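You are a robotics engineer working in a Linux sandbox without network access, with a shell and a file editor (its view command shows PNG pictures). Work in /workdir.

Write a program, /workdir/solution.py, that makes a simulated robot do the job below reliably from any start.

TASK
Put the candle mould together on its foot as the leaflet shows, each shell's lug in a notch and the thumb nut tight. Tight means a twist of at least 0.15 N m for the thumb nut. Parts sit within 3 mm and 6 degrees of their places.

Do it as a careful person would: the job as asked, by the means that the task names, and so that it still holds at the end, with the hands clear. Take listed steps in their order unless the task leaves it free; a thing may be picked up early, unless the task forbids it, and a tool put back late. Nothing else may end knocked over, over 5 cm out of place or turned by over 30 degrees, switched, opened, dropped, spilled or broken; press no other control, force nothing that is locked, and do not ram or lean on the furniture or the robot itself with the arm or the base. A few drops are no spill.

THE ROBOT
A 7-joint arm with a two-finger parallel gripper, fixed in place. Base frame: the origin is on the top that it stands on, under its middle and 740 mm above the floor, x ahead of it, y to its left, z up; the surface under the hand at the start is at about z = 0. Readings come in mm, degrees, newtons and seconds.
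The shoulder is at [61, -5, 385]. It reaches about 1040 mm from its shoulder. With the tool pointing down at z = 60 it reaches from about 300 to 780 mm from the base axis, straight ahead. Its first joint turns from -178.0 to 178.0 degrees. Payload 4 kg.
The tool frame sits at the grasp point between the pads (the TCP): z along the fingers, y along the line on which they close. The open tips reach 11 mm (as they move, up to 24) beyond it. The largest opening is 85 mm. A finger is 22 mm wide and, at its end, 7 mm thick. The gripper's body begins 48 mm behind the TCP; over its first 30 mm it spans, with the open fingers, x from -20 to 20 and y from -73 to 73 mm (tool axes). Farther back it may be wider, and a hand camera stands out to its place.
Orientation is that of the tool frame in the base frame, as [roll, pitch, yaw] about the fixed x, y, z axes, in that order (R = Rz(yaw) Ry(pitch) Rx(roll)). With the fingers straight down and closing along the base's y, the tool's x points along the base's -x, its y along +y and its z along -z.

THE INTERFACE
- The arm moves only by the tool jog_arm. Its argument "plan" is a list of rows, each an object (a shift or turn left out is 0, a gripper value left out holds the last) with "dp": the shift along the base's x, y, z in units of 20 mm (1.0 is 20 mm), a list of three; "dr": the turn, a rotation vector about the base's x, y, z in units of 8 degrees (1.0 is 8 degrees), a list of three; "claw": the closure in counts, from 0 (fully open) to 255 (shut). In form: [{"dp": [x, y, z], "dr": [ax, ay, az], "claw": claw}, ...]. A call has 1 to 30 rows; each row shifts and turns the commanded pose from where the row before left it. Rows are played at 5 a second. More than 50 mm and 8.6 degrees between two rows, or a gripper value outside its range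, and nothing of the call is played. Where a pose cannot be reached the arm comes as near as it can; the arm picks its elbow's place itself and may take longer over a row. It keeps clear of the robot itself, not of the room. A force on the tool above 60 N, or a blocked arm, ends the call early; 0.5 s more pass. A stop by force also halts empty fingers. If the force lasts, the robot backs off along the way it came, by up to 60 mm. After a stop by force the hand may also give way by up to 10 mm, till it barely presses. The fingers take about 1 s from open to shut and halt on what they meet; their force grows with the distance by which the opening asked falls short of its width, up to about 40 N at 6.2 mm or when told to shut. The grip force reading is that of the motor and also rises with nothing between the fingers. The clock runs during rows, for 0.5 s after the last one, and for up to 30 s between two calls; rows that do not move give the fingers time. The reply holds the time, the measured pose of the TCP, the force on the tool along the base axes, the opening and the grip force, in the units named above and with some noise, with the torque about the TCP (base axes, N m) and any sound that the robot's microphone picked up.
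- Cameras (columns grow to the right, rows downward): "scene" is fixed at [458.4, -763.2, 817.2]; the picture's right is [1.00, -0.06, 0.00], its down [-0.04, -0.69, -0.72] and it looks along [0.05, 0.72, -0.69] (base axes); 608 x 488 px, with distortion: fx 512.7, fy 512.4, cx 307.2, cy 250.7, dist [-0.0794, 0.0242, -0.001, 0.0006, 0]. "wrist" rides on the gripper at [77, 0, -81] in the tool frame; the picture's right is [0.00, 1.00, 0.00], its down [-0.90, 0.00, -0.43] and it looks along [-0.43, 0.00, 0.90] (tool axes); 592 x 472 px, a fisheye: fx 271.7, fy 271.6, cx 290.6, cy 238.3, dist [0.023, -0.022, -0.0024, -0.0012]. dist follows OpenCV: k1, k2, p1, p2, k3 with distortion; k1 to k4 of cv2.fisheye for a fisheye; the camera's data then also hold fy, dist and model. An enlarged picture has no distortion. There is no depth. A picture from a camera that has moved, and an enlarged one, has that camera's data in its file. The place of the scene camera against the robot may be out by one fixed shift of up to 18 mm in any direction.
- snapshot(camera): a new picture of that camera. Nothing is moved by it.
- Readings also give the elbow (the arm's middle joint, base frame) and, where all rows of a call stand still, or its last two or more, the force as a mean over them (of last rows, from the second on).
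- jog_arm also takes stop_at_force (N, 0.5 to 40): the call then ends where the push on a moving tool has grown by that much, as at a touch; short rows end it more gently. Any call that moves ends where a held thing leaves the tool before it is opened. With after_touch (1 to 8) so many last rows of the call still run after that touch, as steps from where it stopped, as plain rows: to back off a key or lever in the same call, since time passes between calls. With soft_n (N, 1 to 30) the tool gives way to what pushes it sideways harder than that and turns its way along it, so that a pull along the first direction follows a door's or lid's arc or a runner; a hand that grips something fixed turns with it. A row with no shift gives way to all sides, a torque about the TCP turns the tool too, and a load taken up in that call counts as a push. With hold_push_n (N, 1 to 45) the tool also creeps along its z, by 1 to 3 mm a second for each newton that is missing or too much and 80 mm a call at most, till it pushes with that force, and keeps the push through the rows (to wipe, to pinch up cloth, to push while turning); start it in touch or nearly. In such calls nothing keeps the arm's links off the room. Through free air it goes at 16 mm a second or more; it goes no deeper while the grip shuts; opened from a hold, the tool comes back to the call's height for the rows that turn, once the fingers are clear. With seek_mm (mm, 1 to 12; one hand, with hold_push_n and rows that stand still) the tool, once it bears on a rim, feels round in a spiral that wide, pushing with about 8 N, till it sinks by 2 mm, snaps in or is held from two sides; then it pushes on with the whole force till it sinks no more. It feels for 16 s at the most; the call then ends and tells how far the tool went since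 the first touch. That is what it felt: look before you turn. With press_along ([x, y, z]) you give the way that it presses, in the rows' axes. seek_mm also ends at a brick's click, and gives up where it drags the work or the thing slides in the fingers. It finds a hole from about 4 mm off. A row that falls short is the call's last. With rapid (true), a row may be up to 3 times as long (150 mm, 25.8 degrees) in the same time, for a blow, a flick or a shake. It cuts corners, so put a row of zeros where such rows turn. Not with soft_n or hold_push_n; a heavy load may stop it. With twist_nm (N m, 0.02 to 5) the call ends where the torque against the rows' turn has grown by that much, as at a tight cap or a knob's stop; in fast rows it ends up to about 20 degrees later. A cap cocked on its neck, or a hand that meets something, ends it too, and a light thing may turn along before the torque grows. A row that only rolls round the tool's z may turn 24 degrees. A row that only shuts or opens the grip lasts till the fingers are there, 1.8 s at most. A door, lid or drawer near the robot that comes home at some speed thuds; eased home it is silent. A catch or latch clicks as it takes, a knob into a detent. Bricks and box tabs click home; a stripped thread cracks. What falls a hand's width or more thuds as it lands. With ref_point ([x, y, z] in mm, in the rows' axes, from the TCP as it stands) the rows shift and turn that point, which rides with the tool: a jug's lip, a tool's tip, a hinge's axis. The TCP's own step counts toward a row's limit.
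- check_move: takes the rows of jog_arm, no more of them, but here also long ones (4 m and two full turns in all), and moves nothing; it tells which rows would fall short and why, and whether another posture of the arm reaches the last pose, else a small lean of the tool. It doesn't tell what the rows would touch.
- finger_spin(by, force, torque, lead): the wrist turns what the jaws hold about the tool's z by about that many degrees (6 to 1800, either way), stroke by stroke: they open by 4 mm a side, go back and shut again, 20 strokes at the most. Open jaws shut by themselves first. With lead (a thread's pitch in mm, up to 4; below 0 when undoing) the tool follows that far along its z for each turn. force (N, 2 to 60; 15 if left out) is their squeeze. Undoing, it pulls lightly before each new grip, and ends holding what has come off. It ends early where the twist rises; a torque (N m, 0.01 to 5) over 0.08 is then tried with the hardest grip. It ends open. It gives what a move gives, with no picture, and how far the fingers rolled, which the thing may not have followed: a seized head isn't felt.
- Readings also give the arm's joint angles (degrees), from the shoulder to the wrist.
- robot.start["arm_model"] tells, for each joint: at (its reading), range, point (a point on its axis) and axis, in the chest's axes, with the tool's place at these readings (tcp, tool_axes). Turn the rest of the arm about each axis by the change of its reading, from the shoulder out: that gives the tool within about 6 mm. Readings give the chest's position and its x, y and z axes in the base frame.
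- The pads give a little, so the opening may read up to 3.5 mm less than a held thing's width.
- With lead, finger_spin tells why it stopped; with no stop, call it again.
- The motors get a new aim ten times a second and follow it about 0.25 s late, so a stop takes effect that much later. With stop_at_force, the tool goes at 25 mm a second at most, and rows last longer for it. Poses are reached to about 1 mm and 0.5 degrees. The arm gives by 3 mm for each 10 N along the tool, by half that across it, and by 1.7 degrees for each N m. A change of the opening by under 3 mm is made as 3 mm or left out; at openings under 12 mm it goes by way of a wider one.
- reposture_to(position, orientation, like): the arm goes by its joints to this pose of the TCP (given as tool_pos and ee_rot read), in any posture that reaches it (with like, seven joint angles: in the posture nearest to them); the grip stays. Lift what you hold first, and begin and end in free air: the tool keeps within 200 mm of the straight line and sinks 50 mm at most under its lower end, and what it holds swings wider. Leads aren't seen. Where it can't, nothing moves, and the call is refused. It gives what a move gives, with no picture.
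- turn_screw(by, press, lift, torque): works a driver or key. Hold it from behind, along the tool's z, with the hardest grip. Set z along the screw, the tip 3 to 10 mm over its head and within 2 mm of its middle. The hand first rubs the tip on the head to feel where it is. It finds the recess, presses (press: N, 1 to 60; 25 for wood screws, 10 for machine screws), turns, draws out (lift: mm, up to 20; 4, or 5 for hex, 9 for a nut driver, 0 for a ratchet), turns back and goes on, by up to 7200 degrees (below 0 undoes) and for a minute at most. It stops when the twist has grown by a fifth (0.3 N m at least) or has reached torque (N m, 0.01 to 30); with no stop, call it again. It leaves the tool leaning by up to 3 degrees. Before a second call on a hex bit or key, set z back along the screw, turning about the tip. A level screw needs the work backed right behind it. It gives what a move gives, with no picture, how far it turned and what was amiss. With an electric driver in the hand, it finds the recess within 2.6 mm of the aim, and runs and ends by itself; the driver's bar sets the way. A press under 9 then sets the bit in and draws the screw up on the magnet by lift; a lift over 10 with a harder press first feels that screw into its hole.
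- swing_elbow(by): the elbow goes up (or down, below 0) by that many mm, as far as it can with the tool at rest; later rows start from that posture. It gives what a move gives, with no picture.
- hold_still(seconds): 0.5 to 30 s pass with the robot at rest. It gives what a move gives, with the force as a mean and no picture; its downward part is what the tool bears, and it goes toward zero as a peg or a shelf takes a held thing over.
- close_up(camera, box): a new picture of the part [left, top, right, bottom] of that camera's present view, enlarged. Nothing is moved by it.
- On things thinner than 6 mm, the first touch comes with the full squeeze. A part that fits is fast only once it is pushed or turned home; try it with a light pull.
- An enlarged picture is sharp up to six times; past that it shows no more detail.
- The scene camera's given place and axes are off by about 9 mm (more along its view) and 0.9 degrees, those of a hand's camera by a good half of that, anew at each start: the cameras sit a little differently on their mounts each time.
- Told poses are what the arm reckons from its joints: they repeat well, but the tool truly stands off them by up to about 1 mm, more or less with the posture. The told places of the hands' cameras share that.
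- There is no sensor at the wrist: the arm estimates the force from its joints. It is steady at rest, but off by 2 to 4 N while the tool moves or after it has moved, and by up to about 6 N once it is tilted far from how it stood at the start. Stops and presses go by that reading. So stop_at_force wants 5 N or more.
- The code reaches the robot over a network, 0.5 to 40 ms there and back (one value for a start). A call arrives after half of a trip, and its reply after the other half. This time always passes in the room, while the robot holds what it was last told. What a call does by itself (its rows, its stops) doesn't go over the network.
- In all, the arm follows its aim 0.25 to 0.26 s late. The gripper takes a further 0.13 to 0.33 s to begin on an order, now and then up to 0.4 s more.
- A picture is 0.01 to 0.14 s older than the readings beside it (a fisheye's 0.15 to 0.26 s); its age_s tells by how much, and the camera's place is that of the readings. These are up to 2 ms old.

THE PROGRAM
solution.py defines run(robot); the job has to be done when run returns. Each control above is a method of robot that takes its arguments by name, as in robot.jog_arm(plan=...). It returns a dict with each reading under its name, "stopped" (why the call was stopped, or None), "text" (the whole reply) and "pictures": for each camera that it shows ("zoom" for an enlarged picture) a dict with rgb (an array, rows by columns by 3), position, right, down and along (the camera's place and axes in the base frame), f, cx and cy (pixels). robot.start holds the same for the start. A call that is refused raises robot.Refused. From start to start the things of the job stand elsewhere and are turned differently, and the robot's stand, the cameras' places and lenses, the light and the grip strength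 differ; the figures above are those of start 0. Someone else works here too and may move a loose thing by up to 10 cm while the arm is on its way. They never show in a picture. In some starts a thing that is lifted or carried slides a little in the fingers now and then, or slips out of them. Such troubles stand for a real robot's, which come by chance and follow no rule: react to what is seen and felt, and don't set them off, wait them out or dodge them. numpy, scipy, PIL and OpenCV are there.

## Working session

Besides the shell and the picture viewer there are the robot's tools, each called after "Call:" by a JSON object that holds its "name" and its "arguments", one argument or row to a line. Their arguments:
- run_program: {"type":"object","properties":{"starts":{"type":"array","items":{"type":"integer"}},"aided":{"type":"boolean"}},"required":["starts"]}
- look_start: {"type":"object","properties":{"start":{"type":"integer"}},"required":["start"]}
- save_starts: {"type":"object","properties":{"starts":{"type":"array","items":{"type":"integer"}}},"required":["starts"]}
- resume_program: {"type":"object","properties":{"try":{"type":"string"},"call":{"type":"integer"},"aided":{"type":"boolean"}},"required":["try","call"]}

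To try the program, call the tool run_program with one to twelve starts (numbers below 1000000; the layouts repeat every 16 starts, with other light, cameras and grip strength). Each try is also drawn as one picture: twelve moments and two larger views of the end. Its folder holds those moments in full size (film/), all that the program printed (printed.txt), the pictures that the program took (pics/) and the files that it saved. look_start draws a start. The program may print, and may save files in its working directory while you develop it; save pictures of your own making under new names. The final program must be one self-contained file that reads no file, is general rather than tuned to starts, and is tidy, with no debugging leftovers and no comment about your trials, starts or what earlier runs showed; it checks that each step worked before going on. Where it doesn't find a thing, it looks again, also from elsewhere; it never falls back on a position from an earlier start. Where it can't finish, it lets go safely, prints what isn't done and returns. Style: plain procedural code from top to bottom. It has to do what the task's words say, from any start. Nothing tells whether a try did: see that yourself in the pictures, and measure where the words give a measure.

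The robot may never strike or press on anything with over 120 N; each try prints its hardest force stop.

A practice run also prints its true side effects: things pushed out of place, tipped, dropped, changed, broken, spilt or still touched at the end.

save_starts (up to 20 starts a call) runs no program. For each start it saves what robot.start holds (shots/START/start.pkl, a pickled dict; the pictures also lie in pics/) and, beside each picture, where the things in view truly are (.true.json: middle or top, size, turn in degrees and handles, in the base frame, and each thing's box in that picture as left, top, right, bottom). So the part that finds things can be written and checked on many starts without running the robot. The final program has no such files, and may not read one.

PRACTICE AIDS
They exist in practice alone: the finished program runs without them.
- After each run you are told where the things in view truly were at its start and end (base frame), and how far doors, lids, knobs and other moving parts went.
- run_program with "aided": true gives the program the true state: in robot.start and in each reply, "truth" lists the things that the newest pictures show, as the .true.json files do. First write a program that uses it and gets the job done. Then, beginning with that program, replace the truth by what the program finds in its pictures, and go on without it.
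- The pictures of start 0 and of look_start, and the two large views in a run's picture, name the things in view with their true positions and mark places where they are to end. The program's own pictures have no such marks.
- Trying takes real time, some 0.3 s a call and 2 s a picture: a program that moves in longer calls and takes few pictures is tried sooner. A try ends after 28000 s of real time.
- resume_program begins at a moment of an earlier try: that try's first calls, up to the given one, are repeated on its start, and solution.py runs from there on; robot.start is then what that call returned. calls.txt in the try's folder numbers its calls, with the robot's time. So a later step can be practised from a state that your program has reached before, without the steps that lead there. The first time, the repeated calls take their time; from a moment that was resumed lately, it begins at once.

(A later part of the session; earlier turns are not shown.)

View /workdir/pics/v.png

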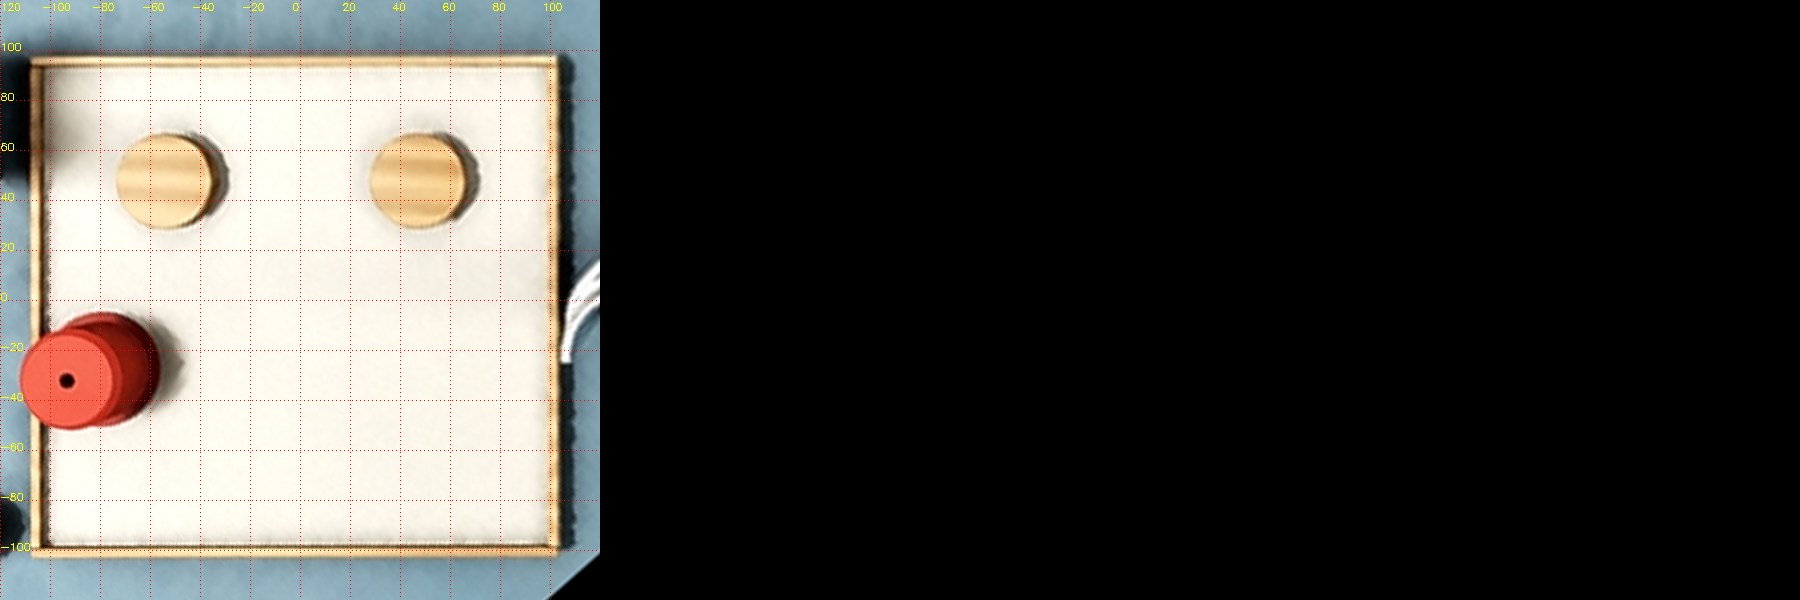

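```bash
cd /workdir; ls; ls src dev; wc -l src/*.py; cat src/a_geom.py src/b_shapes.py src/c_parts.py
```

```text
__pycache__
build.sh
dev
lst.py
mont.py
pics
rect.py
runs
shots
solution.py
src
start0
dev:
base.py
c1.py
c2.py
e1.py
e2.py
e3.py
e4.py
e5.py
hooks.py
load.py
lv.py
m1.py
m2.py
m3.py
m4.py
m5.py
m6.py
m7.py
mount3_cam.pkl
mount9_cam.pkl
mount9_tool.pkl
p1.py
r1.py
vis.py

src:
a_geom.py
b_shapes.py
c_parts.py
d_fit.py
e_arm.py
f_space.py
g_motion.py
h_plan.py
i_see.py
j_work.py
   77 src/a_geom.py
  130 src/b_shapes.py
   48 src/c_parts.py
  142 src/d_fit.py
   87 src/e_arm.py
  123 src/f_space.py
  211 src/g_motion.py
  182 src/h_plan.py
   96 src/i_see.py
   66 src/j_work.py
 1162 total
"""Assembles the candle mould: plug, two shells, two bands, collar, wick bar, thumb nut.

All parts are found by matching their known shapes to the edges in the hand camera's
pictures. Lengths are in mm, angles in degrees, poses are 4 x 4 matrices in the base frame.
"""
import cv2
import numpy as np
from scipy import ndimage
from scipy.optimize import least_squares
from scipy.spatial.transform import Rotation

STATE = {}


# ---------------------------------------------------------------- poses

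def shift(x=0.0, y=0.0, z=0.0):
    pose = np.eye(4)
    pose[:3, 3] = x, y, z
    return pose


def spin(vector):
    pose = np.eye(4)
    pose[:3, :3] = cv2.Rodrigues(np.radians(np.asarray(vector, float)))[0]
    return pose


def rot_x(angle):
    return spin([angle, 0, 0])


def rot_y(angle):
    return spin([0, angle, 0])


def rot_z(angle):
    return spin([0, 0, angle])


def inverse(pose):
    out = np.eye(4)
    out[:3, :3] = pose[:3, :3].T
    out[:3, 3] = -pose[:3, :3].T @ pose[:3, 3]
    return out


def carry(pose, points):
    return np.asarray(points, float) @ pose[:3, :3].T + pose[:3, 3]


def unit(vectors):
    vectors = np.asarray(vectors, float)
    return vectors / (np.linalg.norm(vectors, axis=-1, keepdims=True) + 1e-12)


def turn_between(start, end):
    """Rotation vector, in base axes, that takes the one pose's axes to the other's."""
    return Rotation.from_matrix(end[:3, :3] @ start[:3, :3].T).as_rotvec(degrees=True)


def nudged(pose, step, pivot):
    """The pose shifted by step[:3] and turned by step[3:] about a point."""
    return shift(*(pivot + step[:3])) @ spin(step[3:]) @ shift(*-pivot) @ pose


def heading(vector):
    return float(np.degrees(np.arctan2(vector[1], vector[0])))


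def lean(pose):
    return float(np.degrees(np.arccos(np.clip(pose[2, 2], -1, 1))))


def wrapped(angle, period=360.0):
    return (angle + period / 2) % period - period / 2


# ---------------------------------------------------------------- shapes

CELL = 0.1


def line_points(start, end, spacing):
    start, end = np.asarray(start, float), np.asarray(end, float)
    count = max(1, int(round(np.linalg.norm(end - start) / spacing)))
    return start + ((np.arange(count) + 0.5) / count)[:, None] * (end - start)


def make_shape(outline=(), half=False, boxes=(), slot=0.0, extra=(), mute=(), spacing=1.5):
    """A body turned from an outline of (radius, height) corners, counter-clockwise, plus boxes.

    half keeps the side x > 0; slot is the sine of the half angle of two notches on the x axis;
    mute lists corners that show no clean edge; extra lists further lines on the surface.
    """
    outline = np.array(outline, float).reshape(-1, 2)
    sides = np.roll(outline, -1, 0) - outline
    normals = unit(np.c_[sides[:, 1], -sides[:, 0]])
    edges = []

    def add(points, tangents, outward):
        edges.append(np.c_[points, np.broadcast_to(unit(tangents), points.shape),
                           np.broadcast_to(unit(outward), points.shape)])

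    for k, (radius, height) in enumerate(outline):
        if radius > 0 and k not in mute:
            span = np.pi if half else 2 * np.pi
            angle = line_points([-span / 2], [span / 2], min(spacing / radius, 0.35))[:, 0]
            radial = np.c_[np.cos(angle), np.sin(angle), 0 * angle]
            if slot and radius > 15:
                radial = radial[np.abs(radial[:, 1]) > slot + 0.01]
            out = normals[k] + normals[k - 1]
            add(radial * radius + [0, 0, height], np.cross([0, 0, 1], radial),
                radial * out[0] + [0, 0, out[1]])
        for side in (1, -1):
            pair = np.array([outline[k], outline[k] + sides[k]])
            if half:
                ends = np.c_[[0, 0], side * pair[:, 0], pair[:, 1]]
                add(line_points(*ends, spacing), ends[1] - ends[0], [-1, side * normals[k, 0], normals[k, 1]])
            if slot and pair[:, 0].min() > 15:
                for hand in (1, -1):
                    ends = np.c_[side * np.sqrt(1 - slot ** 2) * pair[:, 0], hand * slot * pair[:, 0], pair[:, 1]]
                    add(line_points(*ends, spacing / 2), ends[1] - ends[0],
                        [side * normals[k, 0], -hand, normals[k, 1]])
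    for low, high in boxes:
        for axis in range(3):
            for signs in ((-1, -1), (-1, 1), (1, -1), (1, 1)):
                out = np.insert(np.array(signs, float), axis, 0)
                along = np.eye(3)[axis]
                ends = [np.where(out + way * along > 0, high, low) for way in (-1, 1)]
                add(line_points(*ends, spacing), along, out)
    for points, tangents, outward in extra:
        add(points, tangents, outward)
    edges = np.vstack(edges)
    size = (outline.max(0) / CELL).astype(int) + 3 if len(outline) else (3, 3)
    section = np.zeros((size[1], size[0]), np.uint8)
    if len(outline):
        cv2.fillPoly(section, [np.round(outline / CELL).astype(np.int32)], 1)
    low, high = edges[:, :3].min(0), edges[:, :3].max(0)
    return {"outline": outline, "sides": sides, "normals": normals, "half": half, "boxes": boxes,
            "slot": slot, "edges": edges, "section": section > 0, "spacing": spacing,
            "low": low, "high": high, "middle": (low + high) / 2, "reach": np.linalg.norm(high - low) / 2}


def inside(shape, points):
    x, y, z = points[..., 0], points[..., 1], points[..., 2]
    radius = np.hypot(x, y)
    rows, columns = shape["section"].shape
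    hit = shape["section"][np.clip(z / CELL + 0.5, 0, rows - 1).astype(int),
                           np.clip(radius / CELL + 0.5, 0, columns - 1).astype(int)] & (z > 0)
    if shape["half"]:
        hit &= x > 0
    if shape["slot"]:
        hit &= (np.abs(y) > shape["slot"] * radius) | (radius < 15)
    for low, high in shape["boxes"]:
        hit |= ((x > low[0]) & (x < high[0]) & (y > low[1]) & (y < high[1]) & (z > low[2]) & (z < high[2]))
    return hit


def limbs(shape, eye):
    """Outlines of the shape's round faces as seen from a point given in the shape's frame."""
    found = []
    for corner, side, normal in zip(shape["outline"], shape["sides"], shape["normals"]):
        if normal[0] < 0.3:
            continue
        cosine = (corner[0] - normal[1] / normal[0] * (eye[2] - corner[1])) / (np.hypot(*eye[:2]) + 1e-6)
        for way in (1, -1) if abs(cosine) < 1 else ():
            angle = np.arctan2(eye[1], eye[0]) + way * np.arccos(cosine)
            plane = np.array([[np.cos(angle), np.sin(angle), 0], [0, 0, 1]])
            if shape["half"] and plane[0, 0] < 0.03:
                continue
            if shape["slot"] and corner[0] > 15 and abs(plane[0, 1]) < shape["slot"]:
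                continue
            points = line_points(corner, corner + side, shape["spacing"]) @ plane
            rest = np.r_[unit(side @ plane), normal @ plane]
            found.append(np.c_[points, np.tile(rest, (len(points), 1))])
    return found


def hidden(shape, points, eye, first=0.5):
    """Which points the shape hides from the eye; all given in the shape's frame."""
    way = unit(eye - points)
    with np.errstate(divide="ignore", invalid="ignore"):
        a, b = (shape["low"] - 1 - points) / way, (shape["high"] + 1 - points) / way
    enter = np.maximum(np.minimum(a, b).max(1), first)
    leave = np.minimum(np.maximum(a, b).min(1), np.linalg.norm(eye - points, axis=1))
    if "plain" in shape:
        return leave > enter
    near = np.flatnonzero(leave > enter)
    out = np.zeros(len(points), bool)
    steps = enter[near, None] + (leave - enter)[near, None] * np.linspace(0, 1, 48) ** 1.6
    out[near] = inside(shape, points[near, None] + way[near, None] * steps[..., None]).any(1)
    return out


def seen_edges(shape, pose, eye, blockers=(), every=1):
    """Points and directions, in the base frame, of the shape's edges that the eye can see."""
    local = carry(inverse(pose), eye)
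    edges = np.vstack([shape["edges"]] + limbs(shape, local))[::every]
    edges = edges[~hidden(shape, edges[:, :3] + 0.2 * edges[:, 6:9], local)]
    lifted = carry(pose, edges[:, :3] + 0.5 * edges[:, 6:9])
    free = np.ones(len(edges), bool)
    for other, place in blockers:
        back = inverse(place)
        free &= ~hidden(other, carry(back, lifted), carry(back, eye), first=1.0)
    return carry(pose, edges[free, :3]), edges[free, 3:6] @ pose[:3, :3].T



# ---------------------------------------------------------------- the mould's parts

def band_shape(bore, outer):
    return make_shape([(bore + 0.6, 0), (outer, 0), (outer, 14), (bore + 0.6, 14), (bore, 13.2), (bore, 0.8)],
                      mute=(4, 5))


def bar_shape():
    angle = np.arange(0, 2 * np.pi, 0.35)
    radial = np.c_[np.cos(angle), np.sin(angle), 0 * angle]
    hole = [(3.18 * radial + [0, 0, height], np.cross([0, 0, 1], radial), [0, 0, way]) for height, way in ((9, 1), (0, -1))]
    return make_shape(boxes=[((-36, -9, 0), (36, 9, 9))], extra=hole)


ROD_TIP, SOCKET_TOP = 162.0, 30.6
SHELL = make_shape([(19.95, 0), (22.95, 0), (22.95, 34.8), (29.45, 34.8), (29.45, 38.9), (25.9, 38.9), (25.9, 74.2),
                    (25.4, 74.9), (22.95, 74.9), (22.95, 108), (21.9, 109.8), (19.95, 109.8)],
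                   half=True, boxes=[((21, -2.8, 0), (30, 2.8, 20))])
SHAPES = {
    "foot": make_shape([(0, 12.6), (31, 12.6), (31, 13.6), (31, SOCKET_TOP), (25, SOCKET_TOP), (23.5, 29.1),
                        (23.5, 13.6), (2.5, 13.6), (2.5, 141.5), (2.5, 160.5), (1.5, ROD_TIP), (0, ROD_TIP)],
                       slot=0.171, mute=(1,), boxes=[((-57, -57, 0), (57, 57, 12.2))]),
    "plug": make_shape([(2.9, 0), (23, 0), (23, 2.55), (19.4, 2.55), (19.4, 24.1), (17, 26.65), (2.9, 26.65)]),
    "first shell": SHELL,
    "second shell": SHELL,
    "blue band": band_shape(26.6, 30.2),
    "yellow band": band_shape(23.6, 28.0),
    "collar": make_shape([(23.5, 0), (27.85, 0), (29.5, 21.25), (25.95, 21.25), (19.9, 9.25), (19.9, 7.25),
                          (23.5, 7.25)]),
    "wick bar": bar_shape(),
    "thumb nut": make_shape([(2.5, 0), (7.1, 0), (7.1, 5), (13.37, 5), (13.37, 15), (3.17, 15), (2.5, 14)],
                            spacing=1.0),
}

# In the leaflet's order. Heights are those of the part's underside over the foot's underside: seat where it
# ends, entry where it is lined up. hull lists (radius, bottom, top) of cylinders that hold the part.
PARTS = {
    "plug": {"seat": 13.6, "entry": 168.0, "width": 38.8, "hull": [(23, 0, 3), (19.5, 3, 27)]},
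    "first shell": {"seat": 16.2, "entry": 46.0, "width": 45.9, "hull": [(30, 0, 39), (26, 39, 75), (23, 75, 110)]},
    "second shell": {"seat": 16.2, "entry": 46.0, "width": 45.9, "hull": [(30, 0, 39), (26, 39, 75), (23, 75, 110)]},
    "blue band": {"seat": 55.1, "entry": 134.0, "width": 60.4, "hull": [(30.2, 0, 14)]},
    "yellow band": {"seat": 91.1, "entry": 134.0, "width": 56.0, "hull": [(28, 0, 14)]},
    "collar": {"seat": 118.8, "entry": 134.0, "width": 59.0, "hull": [(29.5, 0, 21.3)]},
    "wick bar": {"seat": 140.0, "entry": 168.0, "width": 18.0, "hull": []},
    "thumb nut": {"seat": 149.0, "entry": 168.0, "width": 26.7, "hull": [(13.4, 0, 15)]},
}
```

```bash
cd /workdir; cat src/d_fit.py src/e_arm.py src/f_space.py
```

```text
# ---------------------------------------------------------------- pictures and edge fitting

def to_pixels(view, points):
    """Pixel places of points given in the camera's frame."""
    x, y, z = points[..., 0], points[..., 1], points[..., 2]
    if view.get("model") == "fisheye":
        radius = np.hypot(x, y) + 1e-9
        angle = np.arctan2(radius, z)
        scale = angle * np.polyval(np.r_[view["dist"][::-1], 1], angle ** 2) / radius
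    else:
        scale = 1 / np.maximum(z, 1.0)
    return np.stack([x * scale * view["f"] + view["cx"], y * scale * view.get("fy", view["f"]) + view["cy"]], -1)


def camera_of(view):
    return view["hand"] @ STATE["mount"]


def in_frame(view, pixels, margin=3):
    rows, columns = view["rgb"].shape[:2]
    u, v = pixels[..., 0], pixels[..., 1]
    good = (u > margin) & (v > margin) & (u < columns - 1 - margin) & (v < rows - 1 - margin)
    if view.get("model") == "fisheye":
        good &= np.hypot(u - view["cx"], v - view["cy"]) < 1.03 * view["f"]
    return good


def slopes(view, blur):
    """Gradients of the picture's three channels, in units of a just clear edge."""
    blur = min((1.0, 1.6, 2.5, 4.0), key=lambda level: abs(level - blur))
    store = view.setdefault("slopes", {})
    if blur not in store:
        smooth = cv2.GaussianBlur(np.log(view["rgb"].astype(np.float32) + 40), (0, 0), blur)
        across, down = (cv2.Sobel(smooth, cv2.CV_32F, *way, ksize=1) * (1.25 * blur) for way in ((1, 0), (0, 1)))
        grain = np.median(np.sqrt((across ** 2 + down ** 2).sum(2))[::3, ::3])
        level = np.float32(0.035 + 1.5 * min(grain, 0.05))
        store[blur] = across / level, down / level
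    return store[blur]


def edge_matches(view, points, tangents, reach, pivot):
    """For each model point the picture's edges across it, and how poses move it across.

    Gives the edges' offsets in mm, their strengths from 0 to 1, and the offset's
    derivatives by the thing's pose and by the camera's mount.
    """
    camera = camera_of(view)
    local = carry(inverse(camera), points)
    pixels = to_pixels(view, local)
    bend = np.stack([(to_pixels(view, local + 0.1 * axis) - pixels) / 0.1 for axis in np.eye(3)], -1)
    along = np.einsum("nij,nj->ni", bend, tangents @ camera[:3, :3])
    normal = unit(np.c_[-along[:, 1], along[:, 0]])
    pull = np.einsum("ni,nij->nj", normal, bend)
    density = np.linalg.norm(pull, axis=1)
    keep = in_frame(view, pixels) & (local[:, 2] > 20) & (np.linalg.norm(along, axis=1) > 0.2 * density)
    if keep.sum() < 3:
        return None
    points, local, pixels, normal, density = (a[keep] for a in (points, local, pixels, normal, density))
    pull = pull[keep] / density[:, None]
    span = max(reach * np.median(density), 3.0)
    stride = max(span / 24, 0.7)
    steps = np.arange(-np.ceil(span / stride) - 1, np.ceil(span / stride) + 2) * stride
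    spots = (pixels[:, None] + normal[:, None] * steps[None, :, None]).astype(np.float32)
    across, down = (cv2.remap(image, spots[..., 0], spots[..., 1], cv2.INTER_LINEAR)
                    for image in slopes(view, max(1.1 * stride, 0.14 * np.median(density))))
    nx, ny = normal[:, 0, None, None], normal[:, 1, None, None]
    steep = np.sqrt(((across * nx + down * ny) ** 2).sum(2))
    power = np.maximum(steep ** 2 - 5 * ((across * ny - down * nx) ** 2).sum(2), 0)[:, 1:-1]
    before, here, after = steep[:, :-2], steep[:, 1:-1], steep[:, 2:]
    strength = np.where((here > before) & (here >= after), power / (power + 1), 0)
    offset = steps[1:-1] + stride * 0.5 * (before - after) / np.minimum(before - 2 * here + after, -1e-6)
    best = np.argsort(-strength, 1)[:, :6]
    strength = np.take_along_axis(strength, best, 1)
    offset = np.where(strength > 0, np.take_along_axis(offset, best, 1), 0) / density[:, None]
    world = pull @ camera[:3, :3].T
    degree = np.pi / 180
    return {"offset": offset, "strength": strength, "pixel": 1 / density, "keep": keep,
            "by_pose": np.c_[world, np.cross(points - pivot, world) * degree],
            "by_mount": -np.c_[pull, np.cross(local, pull) * degree]}


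def agreement(match, moved, width):
    """How well each point meets an edge after moving by that much, and where that edge is."""
    width = np.maximum(width, 0.7 * match["pixel"])[:, None]
    vote = match["strength"] * np.exp(-0.5 * ((match["offset"] - moved[..., None]) / width) ** 2)
    best = vote.argmax(-1)
    return vote.max(-1), match["offset"][np.arange(len(width)), best]


def gather(shape, pose, views, reach, blockers, every=1):
    pivot = carry(pose, shape["middle"])
    found = []
    for view in views:
        edges = seen_edges(shape, pose, camera_of(view)[:3, 3], list(blockers) + view.get("blockers", []), every)
        match = edge_matches(view, *edges, reach, pivot)
        if match:
            match.pop("keep")
            found.append(match)
    return {key: np.concatenate([match[key] for match in found]) for key in found[0]} if found else None


def solve_step(match, jacobian, slack, widths, start=None, anchor=0.0):
    """Least-squares step that lays the points on edges; slack is the spread allowed to each unknown."""
    step = np.zeros(jacobian.shape[1]) if start is None else start
    stiff = 1 / np.asarray(slack, float) ** 2
    for width in widths:
        weight, offset = agreement(match, jacobian @ step, width)
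        weight = weight / (np.maximum(width, match["pixel"]) * 2) ** 2
        step = np.linalg.solve(jacobian.T * weight @ jacobian + np.diag(stiff),
                               jacobian.T @ (weight * offset) - stiff * anchor)
    return step



def refine(shape, pose, views, slack, reach, blockers=(), axes=np.eye(3), finest=0.25):
    """The pose that lays the shape on the views' edges, and the share of its edges that are met.

    slack is the spread allowed to shifts along and turns about the axes; reach is how far off it may start.
    """
    basis, total = np.kron(np.eye(2), axes), np.zeros(6)
    widths = np.geomspace(max(reach, 0.5), finest, 3 + int(np.log2(max(reach, 0.5) / finest)))
    for width in widths:
        match = gather(shape, pose, views, 2.5 * width, blockers, 2 if width > 1 else 1)
        if match is None or len(match["pixel"]) < 15:
            return pose, 0.0
        jacobian = match["by_pose"] @ basis
        step = solve_step(match, jacobian, slack, [width] * 5, anchor=total)
        pose, total = nudged(pose, basis @ step, carry(pose, shape["middle"])), total + step
    return pose, float(agreement(match, jacobian @ step, finest)[0].mean())


def best_shifts(shape, pose, views, reach, blockers=(), axes=np.eye(3)[:, :2], count=1):
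    """The poses, shifted along two axes by up to reach, at which the most edges are met."""
    match = gather(shape, pose, views, 1.3 * reach, blockers, 3)
    if match is None:
        return [pose]
    grid = np.stack(np.meshgrid(*[np.linspace(-reach, reach, 25)] * 2), -1) @ axes.T
    score = agreement(match, grid @ match["by_pose"][:, :3].T, reach / 14)[0].mean(-1)
    peaks = np.flatnonzero(score == ndimage.maximum_filter(score, 3))
    peaks = peaks[np.argsort(-score.ravel()[peaks])[:count]]
    return [shift(*grid.reshape(-1, 3)[k]) @ pose for k in peaks]

# ---------------------------------------------------------------- the arm's kinematics

UPPER_ARM, FOREARM, WRIST_TO_TCP = 420.8, 314.4, 309.4
DOWN = np.diag([-1.0, 1.0, -1.0, 1.0])


def batch_spin(axis, angles):
    cross = np.cross(np.eye(3), axis)
    angles = np.radians(angles)[:, None, None]
    return np.eye(3) + np.sin(angles) * cross + (1 - np.cos(angles)) * (cross @ cross)


def forward(joints):
    """Tool poses, joint places and joint axes for rows of joint angles."""
    arm = STATE["arm"]
    joints = np.atleast_2d(joints)
    turn, origin = np.eye(3)[None], arm["chest"][None]
    places, axes = [], []
    for k in range(7):
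        place = origin + turn @ arm["point"][k]
        places.append(np.broadcast_to(place, (len(joints), 3)))
        turn = turn @ batch_spin(arm["axis"][k], joints[:, k] - arm["at"][k])
        axes.append(turn @ arm["axis"][k])
        origin = place - turn @ arm["point"][k]
    poses = np.tile(np.eye(4), (len(joints), 1, 1))
    poses[:, :3, :3] = turn @ arm["tool_axes"].T
    poses[:, :3, 3] = origin + turn @ arm["tcp"]
    return poses, np.stack(places, 1), np.stack(axes, 1)


def read_arm(start):
    arm = {key: np.array(value, float) for key, value in start["arm_model"].items()}
    arm["axis"] = unit(arm["axis"])
    arm["tool_axes"] = Rotation.from_matrix(arm["tool_axes"]).as_matrix()
    arm["chest"] = np.array(start["chest position"], float)
    STATE["arm"] = arm
    poses, places, _ = forward(np.zeros(7))
    arm["shoulder"] = np.r_[places[0, 0, :2], places[0, 1, 2]]
    arm["rest"] = poses[0, :3, :3]


def follow(joints, targets, rounds=3):
    """Joint angles near the given ones that reach the targets with joint 3 kept; NaN where none do."""
    joints = np.array(joints, float)
    moving = [0, 1, 3, 4, 5, 6]
    for step in range(rounds + 1):
        poses, places, axes = forward(joints)
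        twist = np.cross(poses[:, :3, :3], targets[:, :3, :3], axis=1).sum(2) / 2
        miss = np.c_[targets[:, :3, 3] - poses[:, :3, 3], 300 * twist]
        if step < rounds:
            rates = np.concatenate([np.cross(axes, poses[:, None, :3, 3] - places), 300 * axes], 2)[:, moving]
            change = np.linalg.solve(rates @ rates.transpose(0, 2, 1) + 25 * np.eye(6), rates @ miss[..., None])
            joints[:, moving] += np.clip(np.degrees(change[..., 0]), -25, 25)
    joints[np.linalg.norm(miss, axis=1) > 1.0] = np.nan
    return joints


def joint_room(joints):
    """Degrees left to the nearest end of a joint's range; negative where out of reach."""
    limits = STATE["arm"]["range"] + np.array([[0, 0]] * 3 + [[8, -1]] + [[0, 0]] * 3)
    return np.nan_to_num(np.minimum(joints - limits[:, 0], limits[:, 1] - joints).min(-1), nan=-99.0)


def postures(targets, swings=(0, -35, 35, -70, 70)):
    """All elbow-up postures for each target: the target's index and the joint angles."""
    arm = STATE["arm"]
    index, swing, flip = (a.ravel() for a in np.meshgrid(np.arange(len(targets)), swings, (1, -1), indexing="ij"))
    goal = targets[index]
    wrist = goal[:, :3, 3] - WRIST_TO_TCP * goal[:, :3, 2] - arm["shoulder"]
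    cosine = ((wrist ** 2).sum(1) - UPPER_ARM ** 2 - FOREARM ** 2) / (2 * UPPER_ARM * FOREARM)
    elbow = np.arccos(np.clip(cosine, -0.9, 0.995))
    out, up = FOREARM * np.sin(elbow), UPPER_ARM + FOREARM * np.cos(elbow)
    ahead, aside = out * np.cos(np.radians(swing)), -out * np.sin(np.radians(swing))
    lift = np.arccos(np.clip(wrist[:, 2] / np.hypot(ahead, up), -1, 1)) - np.arctan2(ahead, up)
    base = np.arctan2(wrist[:, 1], wrist[:, 0]) - np.arctan2(aside, ahead * np.cos(lift) + up * np.sin(lift))
    joints = np.c_[np.degrees(base), np.degrees(lift), swing, np.degrees(elbow), np.zeros((len(index), 3))]
    left = arm["rest"] @ forward(joints)[0][:, :3, :3].transpose(0, 2, 1) @ goal[:, :3, :3] @ arm["rest"].T
    joints[:, 4] = -np.degrees(np.arctan2(flip * left[:, 1, 2], flip * left[:, 0, 2]))
    joints[:, 5] = flip * np.degrees(np.arccos(np.clip(left[:, 2, 2], -1, 1)))
    joints[:, 6] = -np.degrees(np.arctan2(flip * left[:, 2, 1], -flip * left[:, 2, 0]))
    joints = wrapped(joints)
    near = joint_room(joints) > -6
    joints = follow(joints[near], goal[near])
    good = joint_room(joints) > 0
    return index[near][good], joints[good]


# ---------------------------------------------------------------- keeping clear

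def tip_reach(width):
    """How far the finger tips reach beyond the TCP at this opening."""
    return np.sqrt(57.15 ** 2 - (width / 2 - 5.2) ** 2) - 32.5


def hand_boxes(width):
    """The hand as boxes (place in the tool frame, half sizes), the fingers first."""
    def between(low, high):
        return shift(*np.add(low, high) / 2), np.abs(np.subtract(high, low)) / 2

    def link(start, end, half_x, half_y):
        way = np.subtract(end, start)
        place = shift(0, *np.add(start, end) / 2) @ rot_x(-np.degrees(np.arctan2(*way)))
        return place, np.array([half_x, half_y, np.linalg.norm(way) / 2 + 5])

    tip, gap = tip_reach(width), width / 2
    crank = np.radians(48 * (1 - width / 85))
    boxes = []
    for side in (1, -1):
        knuckle = (side * (gap + 8), tip - 48.5)
        heel = (side * (gap + 26), tip - 53.5)
        boxes += [between((-11, side * gap, tip - 37.5), (11, side * (gap + 7), tip)),
                  between((-7.5, side * (gap + 7), tip - 44), (7.5, side * (gap + 13.5), tip - 6.5)),
                  link(knuckle, heel, 14, 6.5), link((side * 13.2, -81), knuckle, 18, 6),
                  link((side * (30.6 + 32 * np.cos(crank - 0.1)), -87.5 + 32 * np.sin(crank - 0.1)), heel, 13.5, 7)]
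    return boxes + [between((-19, -24, -66), (19, 24, -48)), between((-22, -43, -104), (22, 43, -66)),
                    between((-55, -18, -126), (-30, 18, -83)), between((38, -8, -131), (75, 8, -104)),
                    between((66, -16, -121), (103, 16, -82)), between((38, -47, -177), (85, 47, -135))]


def box_points(half, spacing):
    grid = np.stack(np.meshgrid(*(np.linspace(-h, h, int(np.ceil(2 * h / spacing)) + 1) for h in half)), -1)
    grid = grid.reshape(-1, 3)
    return grid[(np.abs(grid) > half - 1e-6).any(1)]


def hand_points(width):
    """Groups of points on the hand, each with the radius that they stand for."""
    store = STATE.setdefault("hand points", {})
    width = round(min(width, 85))
    if width not in store:
        boxes = hand_boxes(width)
        store[width] = [(carry(place, box_points(half, 7.5 if k < 11 else 10)), 0.0 if k < 10 else 1.0 if k < 12 else 7.0)
                        for k, (place, half) in enumerate(boxes)]
        store[width].append((np.c_[np.zeros((9, 2)), np.linspace(-122, -310, 9)], 44.0))
    return store[width]


def block(place, low, high, margin, name=""):
    return {"name": name, "back": inverse(place), "middle": np.add(low, high) / 2,
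            "half": np.subtract(high, low) / 2, "margin": margin}


def post(place, radius, low, high, margin, name="", half=False):
    return {"name": name, "back": inverse(place), "radius": radius, "span": (low, high),
            "cut": half, "margin": margin}


def gap_to(obstacle, points):
    """Distance from points to an obstacle, less the margin that is to be kept from it."""
    local = carry(obstacle["back"], points)
    if "field" in obstacle:
        cells = np.clip(local / obstacle["cell"], 0, np.array(obstacle["field"].shape) - 1)
        beyond = np.linalg.norm(local - cells * obstacle["cell"], axis=-1)
        within = ndimage.map_coordinates(obstacle["field"], np.moveaxis(cells, -1, 0), order=1)
        return np.hypot(within, beyond) - obstacle["margin"]
    if "radius" in obstacle:
        x, y, z = local[..., 0], local[..., 1], local[..., 2]
        aside = np.hypot(x, y) - obstacle["radius"]
        if obstacle["cut"]:
            aside = np.maximum(aside, -x)
        apart = [aside, np.maximum(obstacle["span"][0] - z, z - obstacle["span"][1])]
    else:
        apart = [np.abs(local[..., k] - obstacle["middle"][k]) - obstacle["half"][k] for k in range(3)]
    outside = np.sqrt(sum(np.maximum(a, 0) ** 2 for a in apart))
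    return outside + np.minimum(np.maximum.reduce(apart), 0) - obstacle["margin"]


def clearance(poses, groups, obstacles, enough=15.0):
    """Least gap, up to enough, between the obstacles and the groups of points at each pose."""
    least = np.full(len(poses), enough)
    middles = np.array([(points.min(0) + points.max(0)) / 2 for points, _ in groups])
    sizes = np.array([np.linalg.norm(points - middle, axis=1).max() + radius
                      for (points, radius), middle in zip(groups, middles)])
    turns = poses[:, :3, :3].transpose(0, 2, 1)
    middles = middles @ turns + poses[:, None, :3, 3]
    for obstacle in obstacles:
        rough = gap_to(obstacle, middles) - sizes
        for k in np.flatnonzero(rough.min(0, initial=enough) < enough):
            near = np.flatnonzero((rough[:, k] < least) & (least >= 0))
            if len(near):
                points, radius = groups[k]
                gaps = gap_to(obstacle, points @ turns[near] + poses[near, None, :3, 3]).min(1) - radius
                least[near] = np.minimum(least[near], gaps)
    return least


def own_stand():
    """The robot's pedestal, mast and first link."""
    return [block(np.eye(4), (-88, -132, 56), (122, 214, 101), 8, "stand"),
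            post(np.eye(4), 116, 0, 60, 5, "stand"), post(shift(-50, 165), 46, 100, 1500, 15, "stand"),
            post(shift(*STATE["arm"]["shoulder"][:2]), 56, 100, 440, 15, "stand")]


def table_top(margin):
    return block(np.eye(4), (-3000, -3000, -200), (3000, 3000, 0), margin, "table")


def arm_clearance(joints, obstacles):
    """Least gap between the arm's links and the obstacles, and between the hand and the upper arm."""
    poses, places, _ = forward(joints)
    shoulder, elbow, wrist = places[:, 1], places[:, 3], places[:, 5]
    links = np.stack([shoulder + share * (elbow - shoulder) for share in (0.5, 0.75, 1.0)]
                     + [elbow + share * (wrist - elbow) for share in (0.2, 0.4, 0.6, 0.8, 1.0)], 1)
    least = np.min([gap_to(obstacle, links).min(1) for obstacle in obstacles], 0) - 62
    upper = np.stack([shoulder + share * (elbow - shoulder) for share in np.linspace(0, 0.7, 7)], 1)
    hand = np.array([[0, 0, 0], [0, 0, -70], [65, 0, -100], [50, 0, -155], [0, 0, -150], [0, 0, -230]])
    hand = hand @ poses[:, :3, :3].transpose(0, 2, 1) + poses[:, None, :3, 3]
    return np.minimum(least, np.linalg.norm(hand[:, :, None] - upper[:, None], axis=3).min((1, 2)) - 120)
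```

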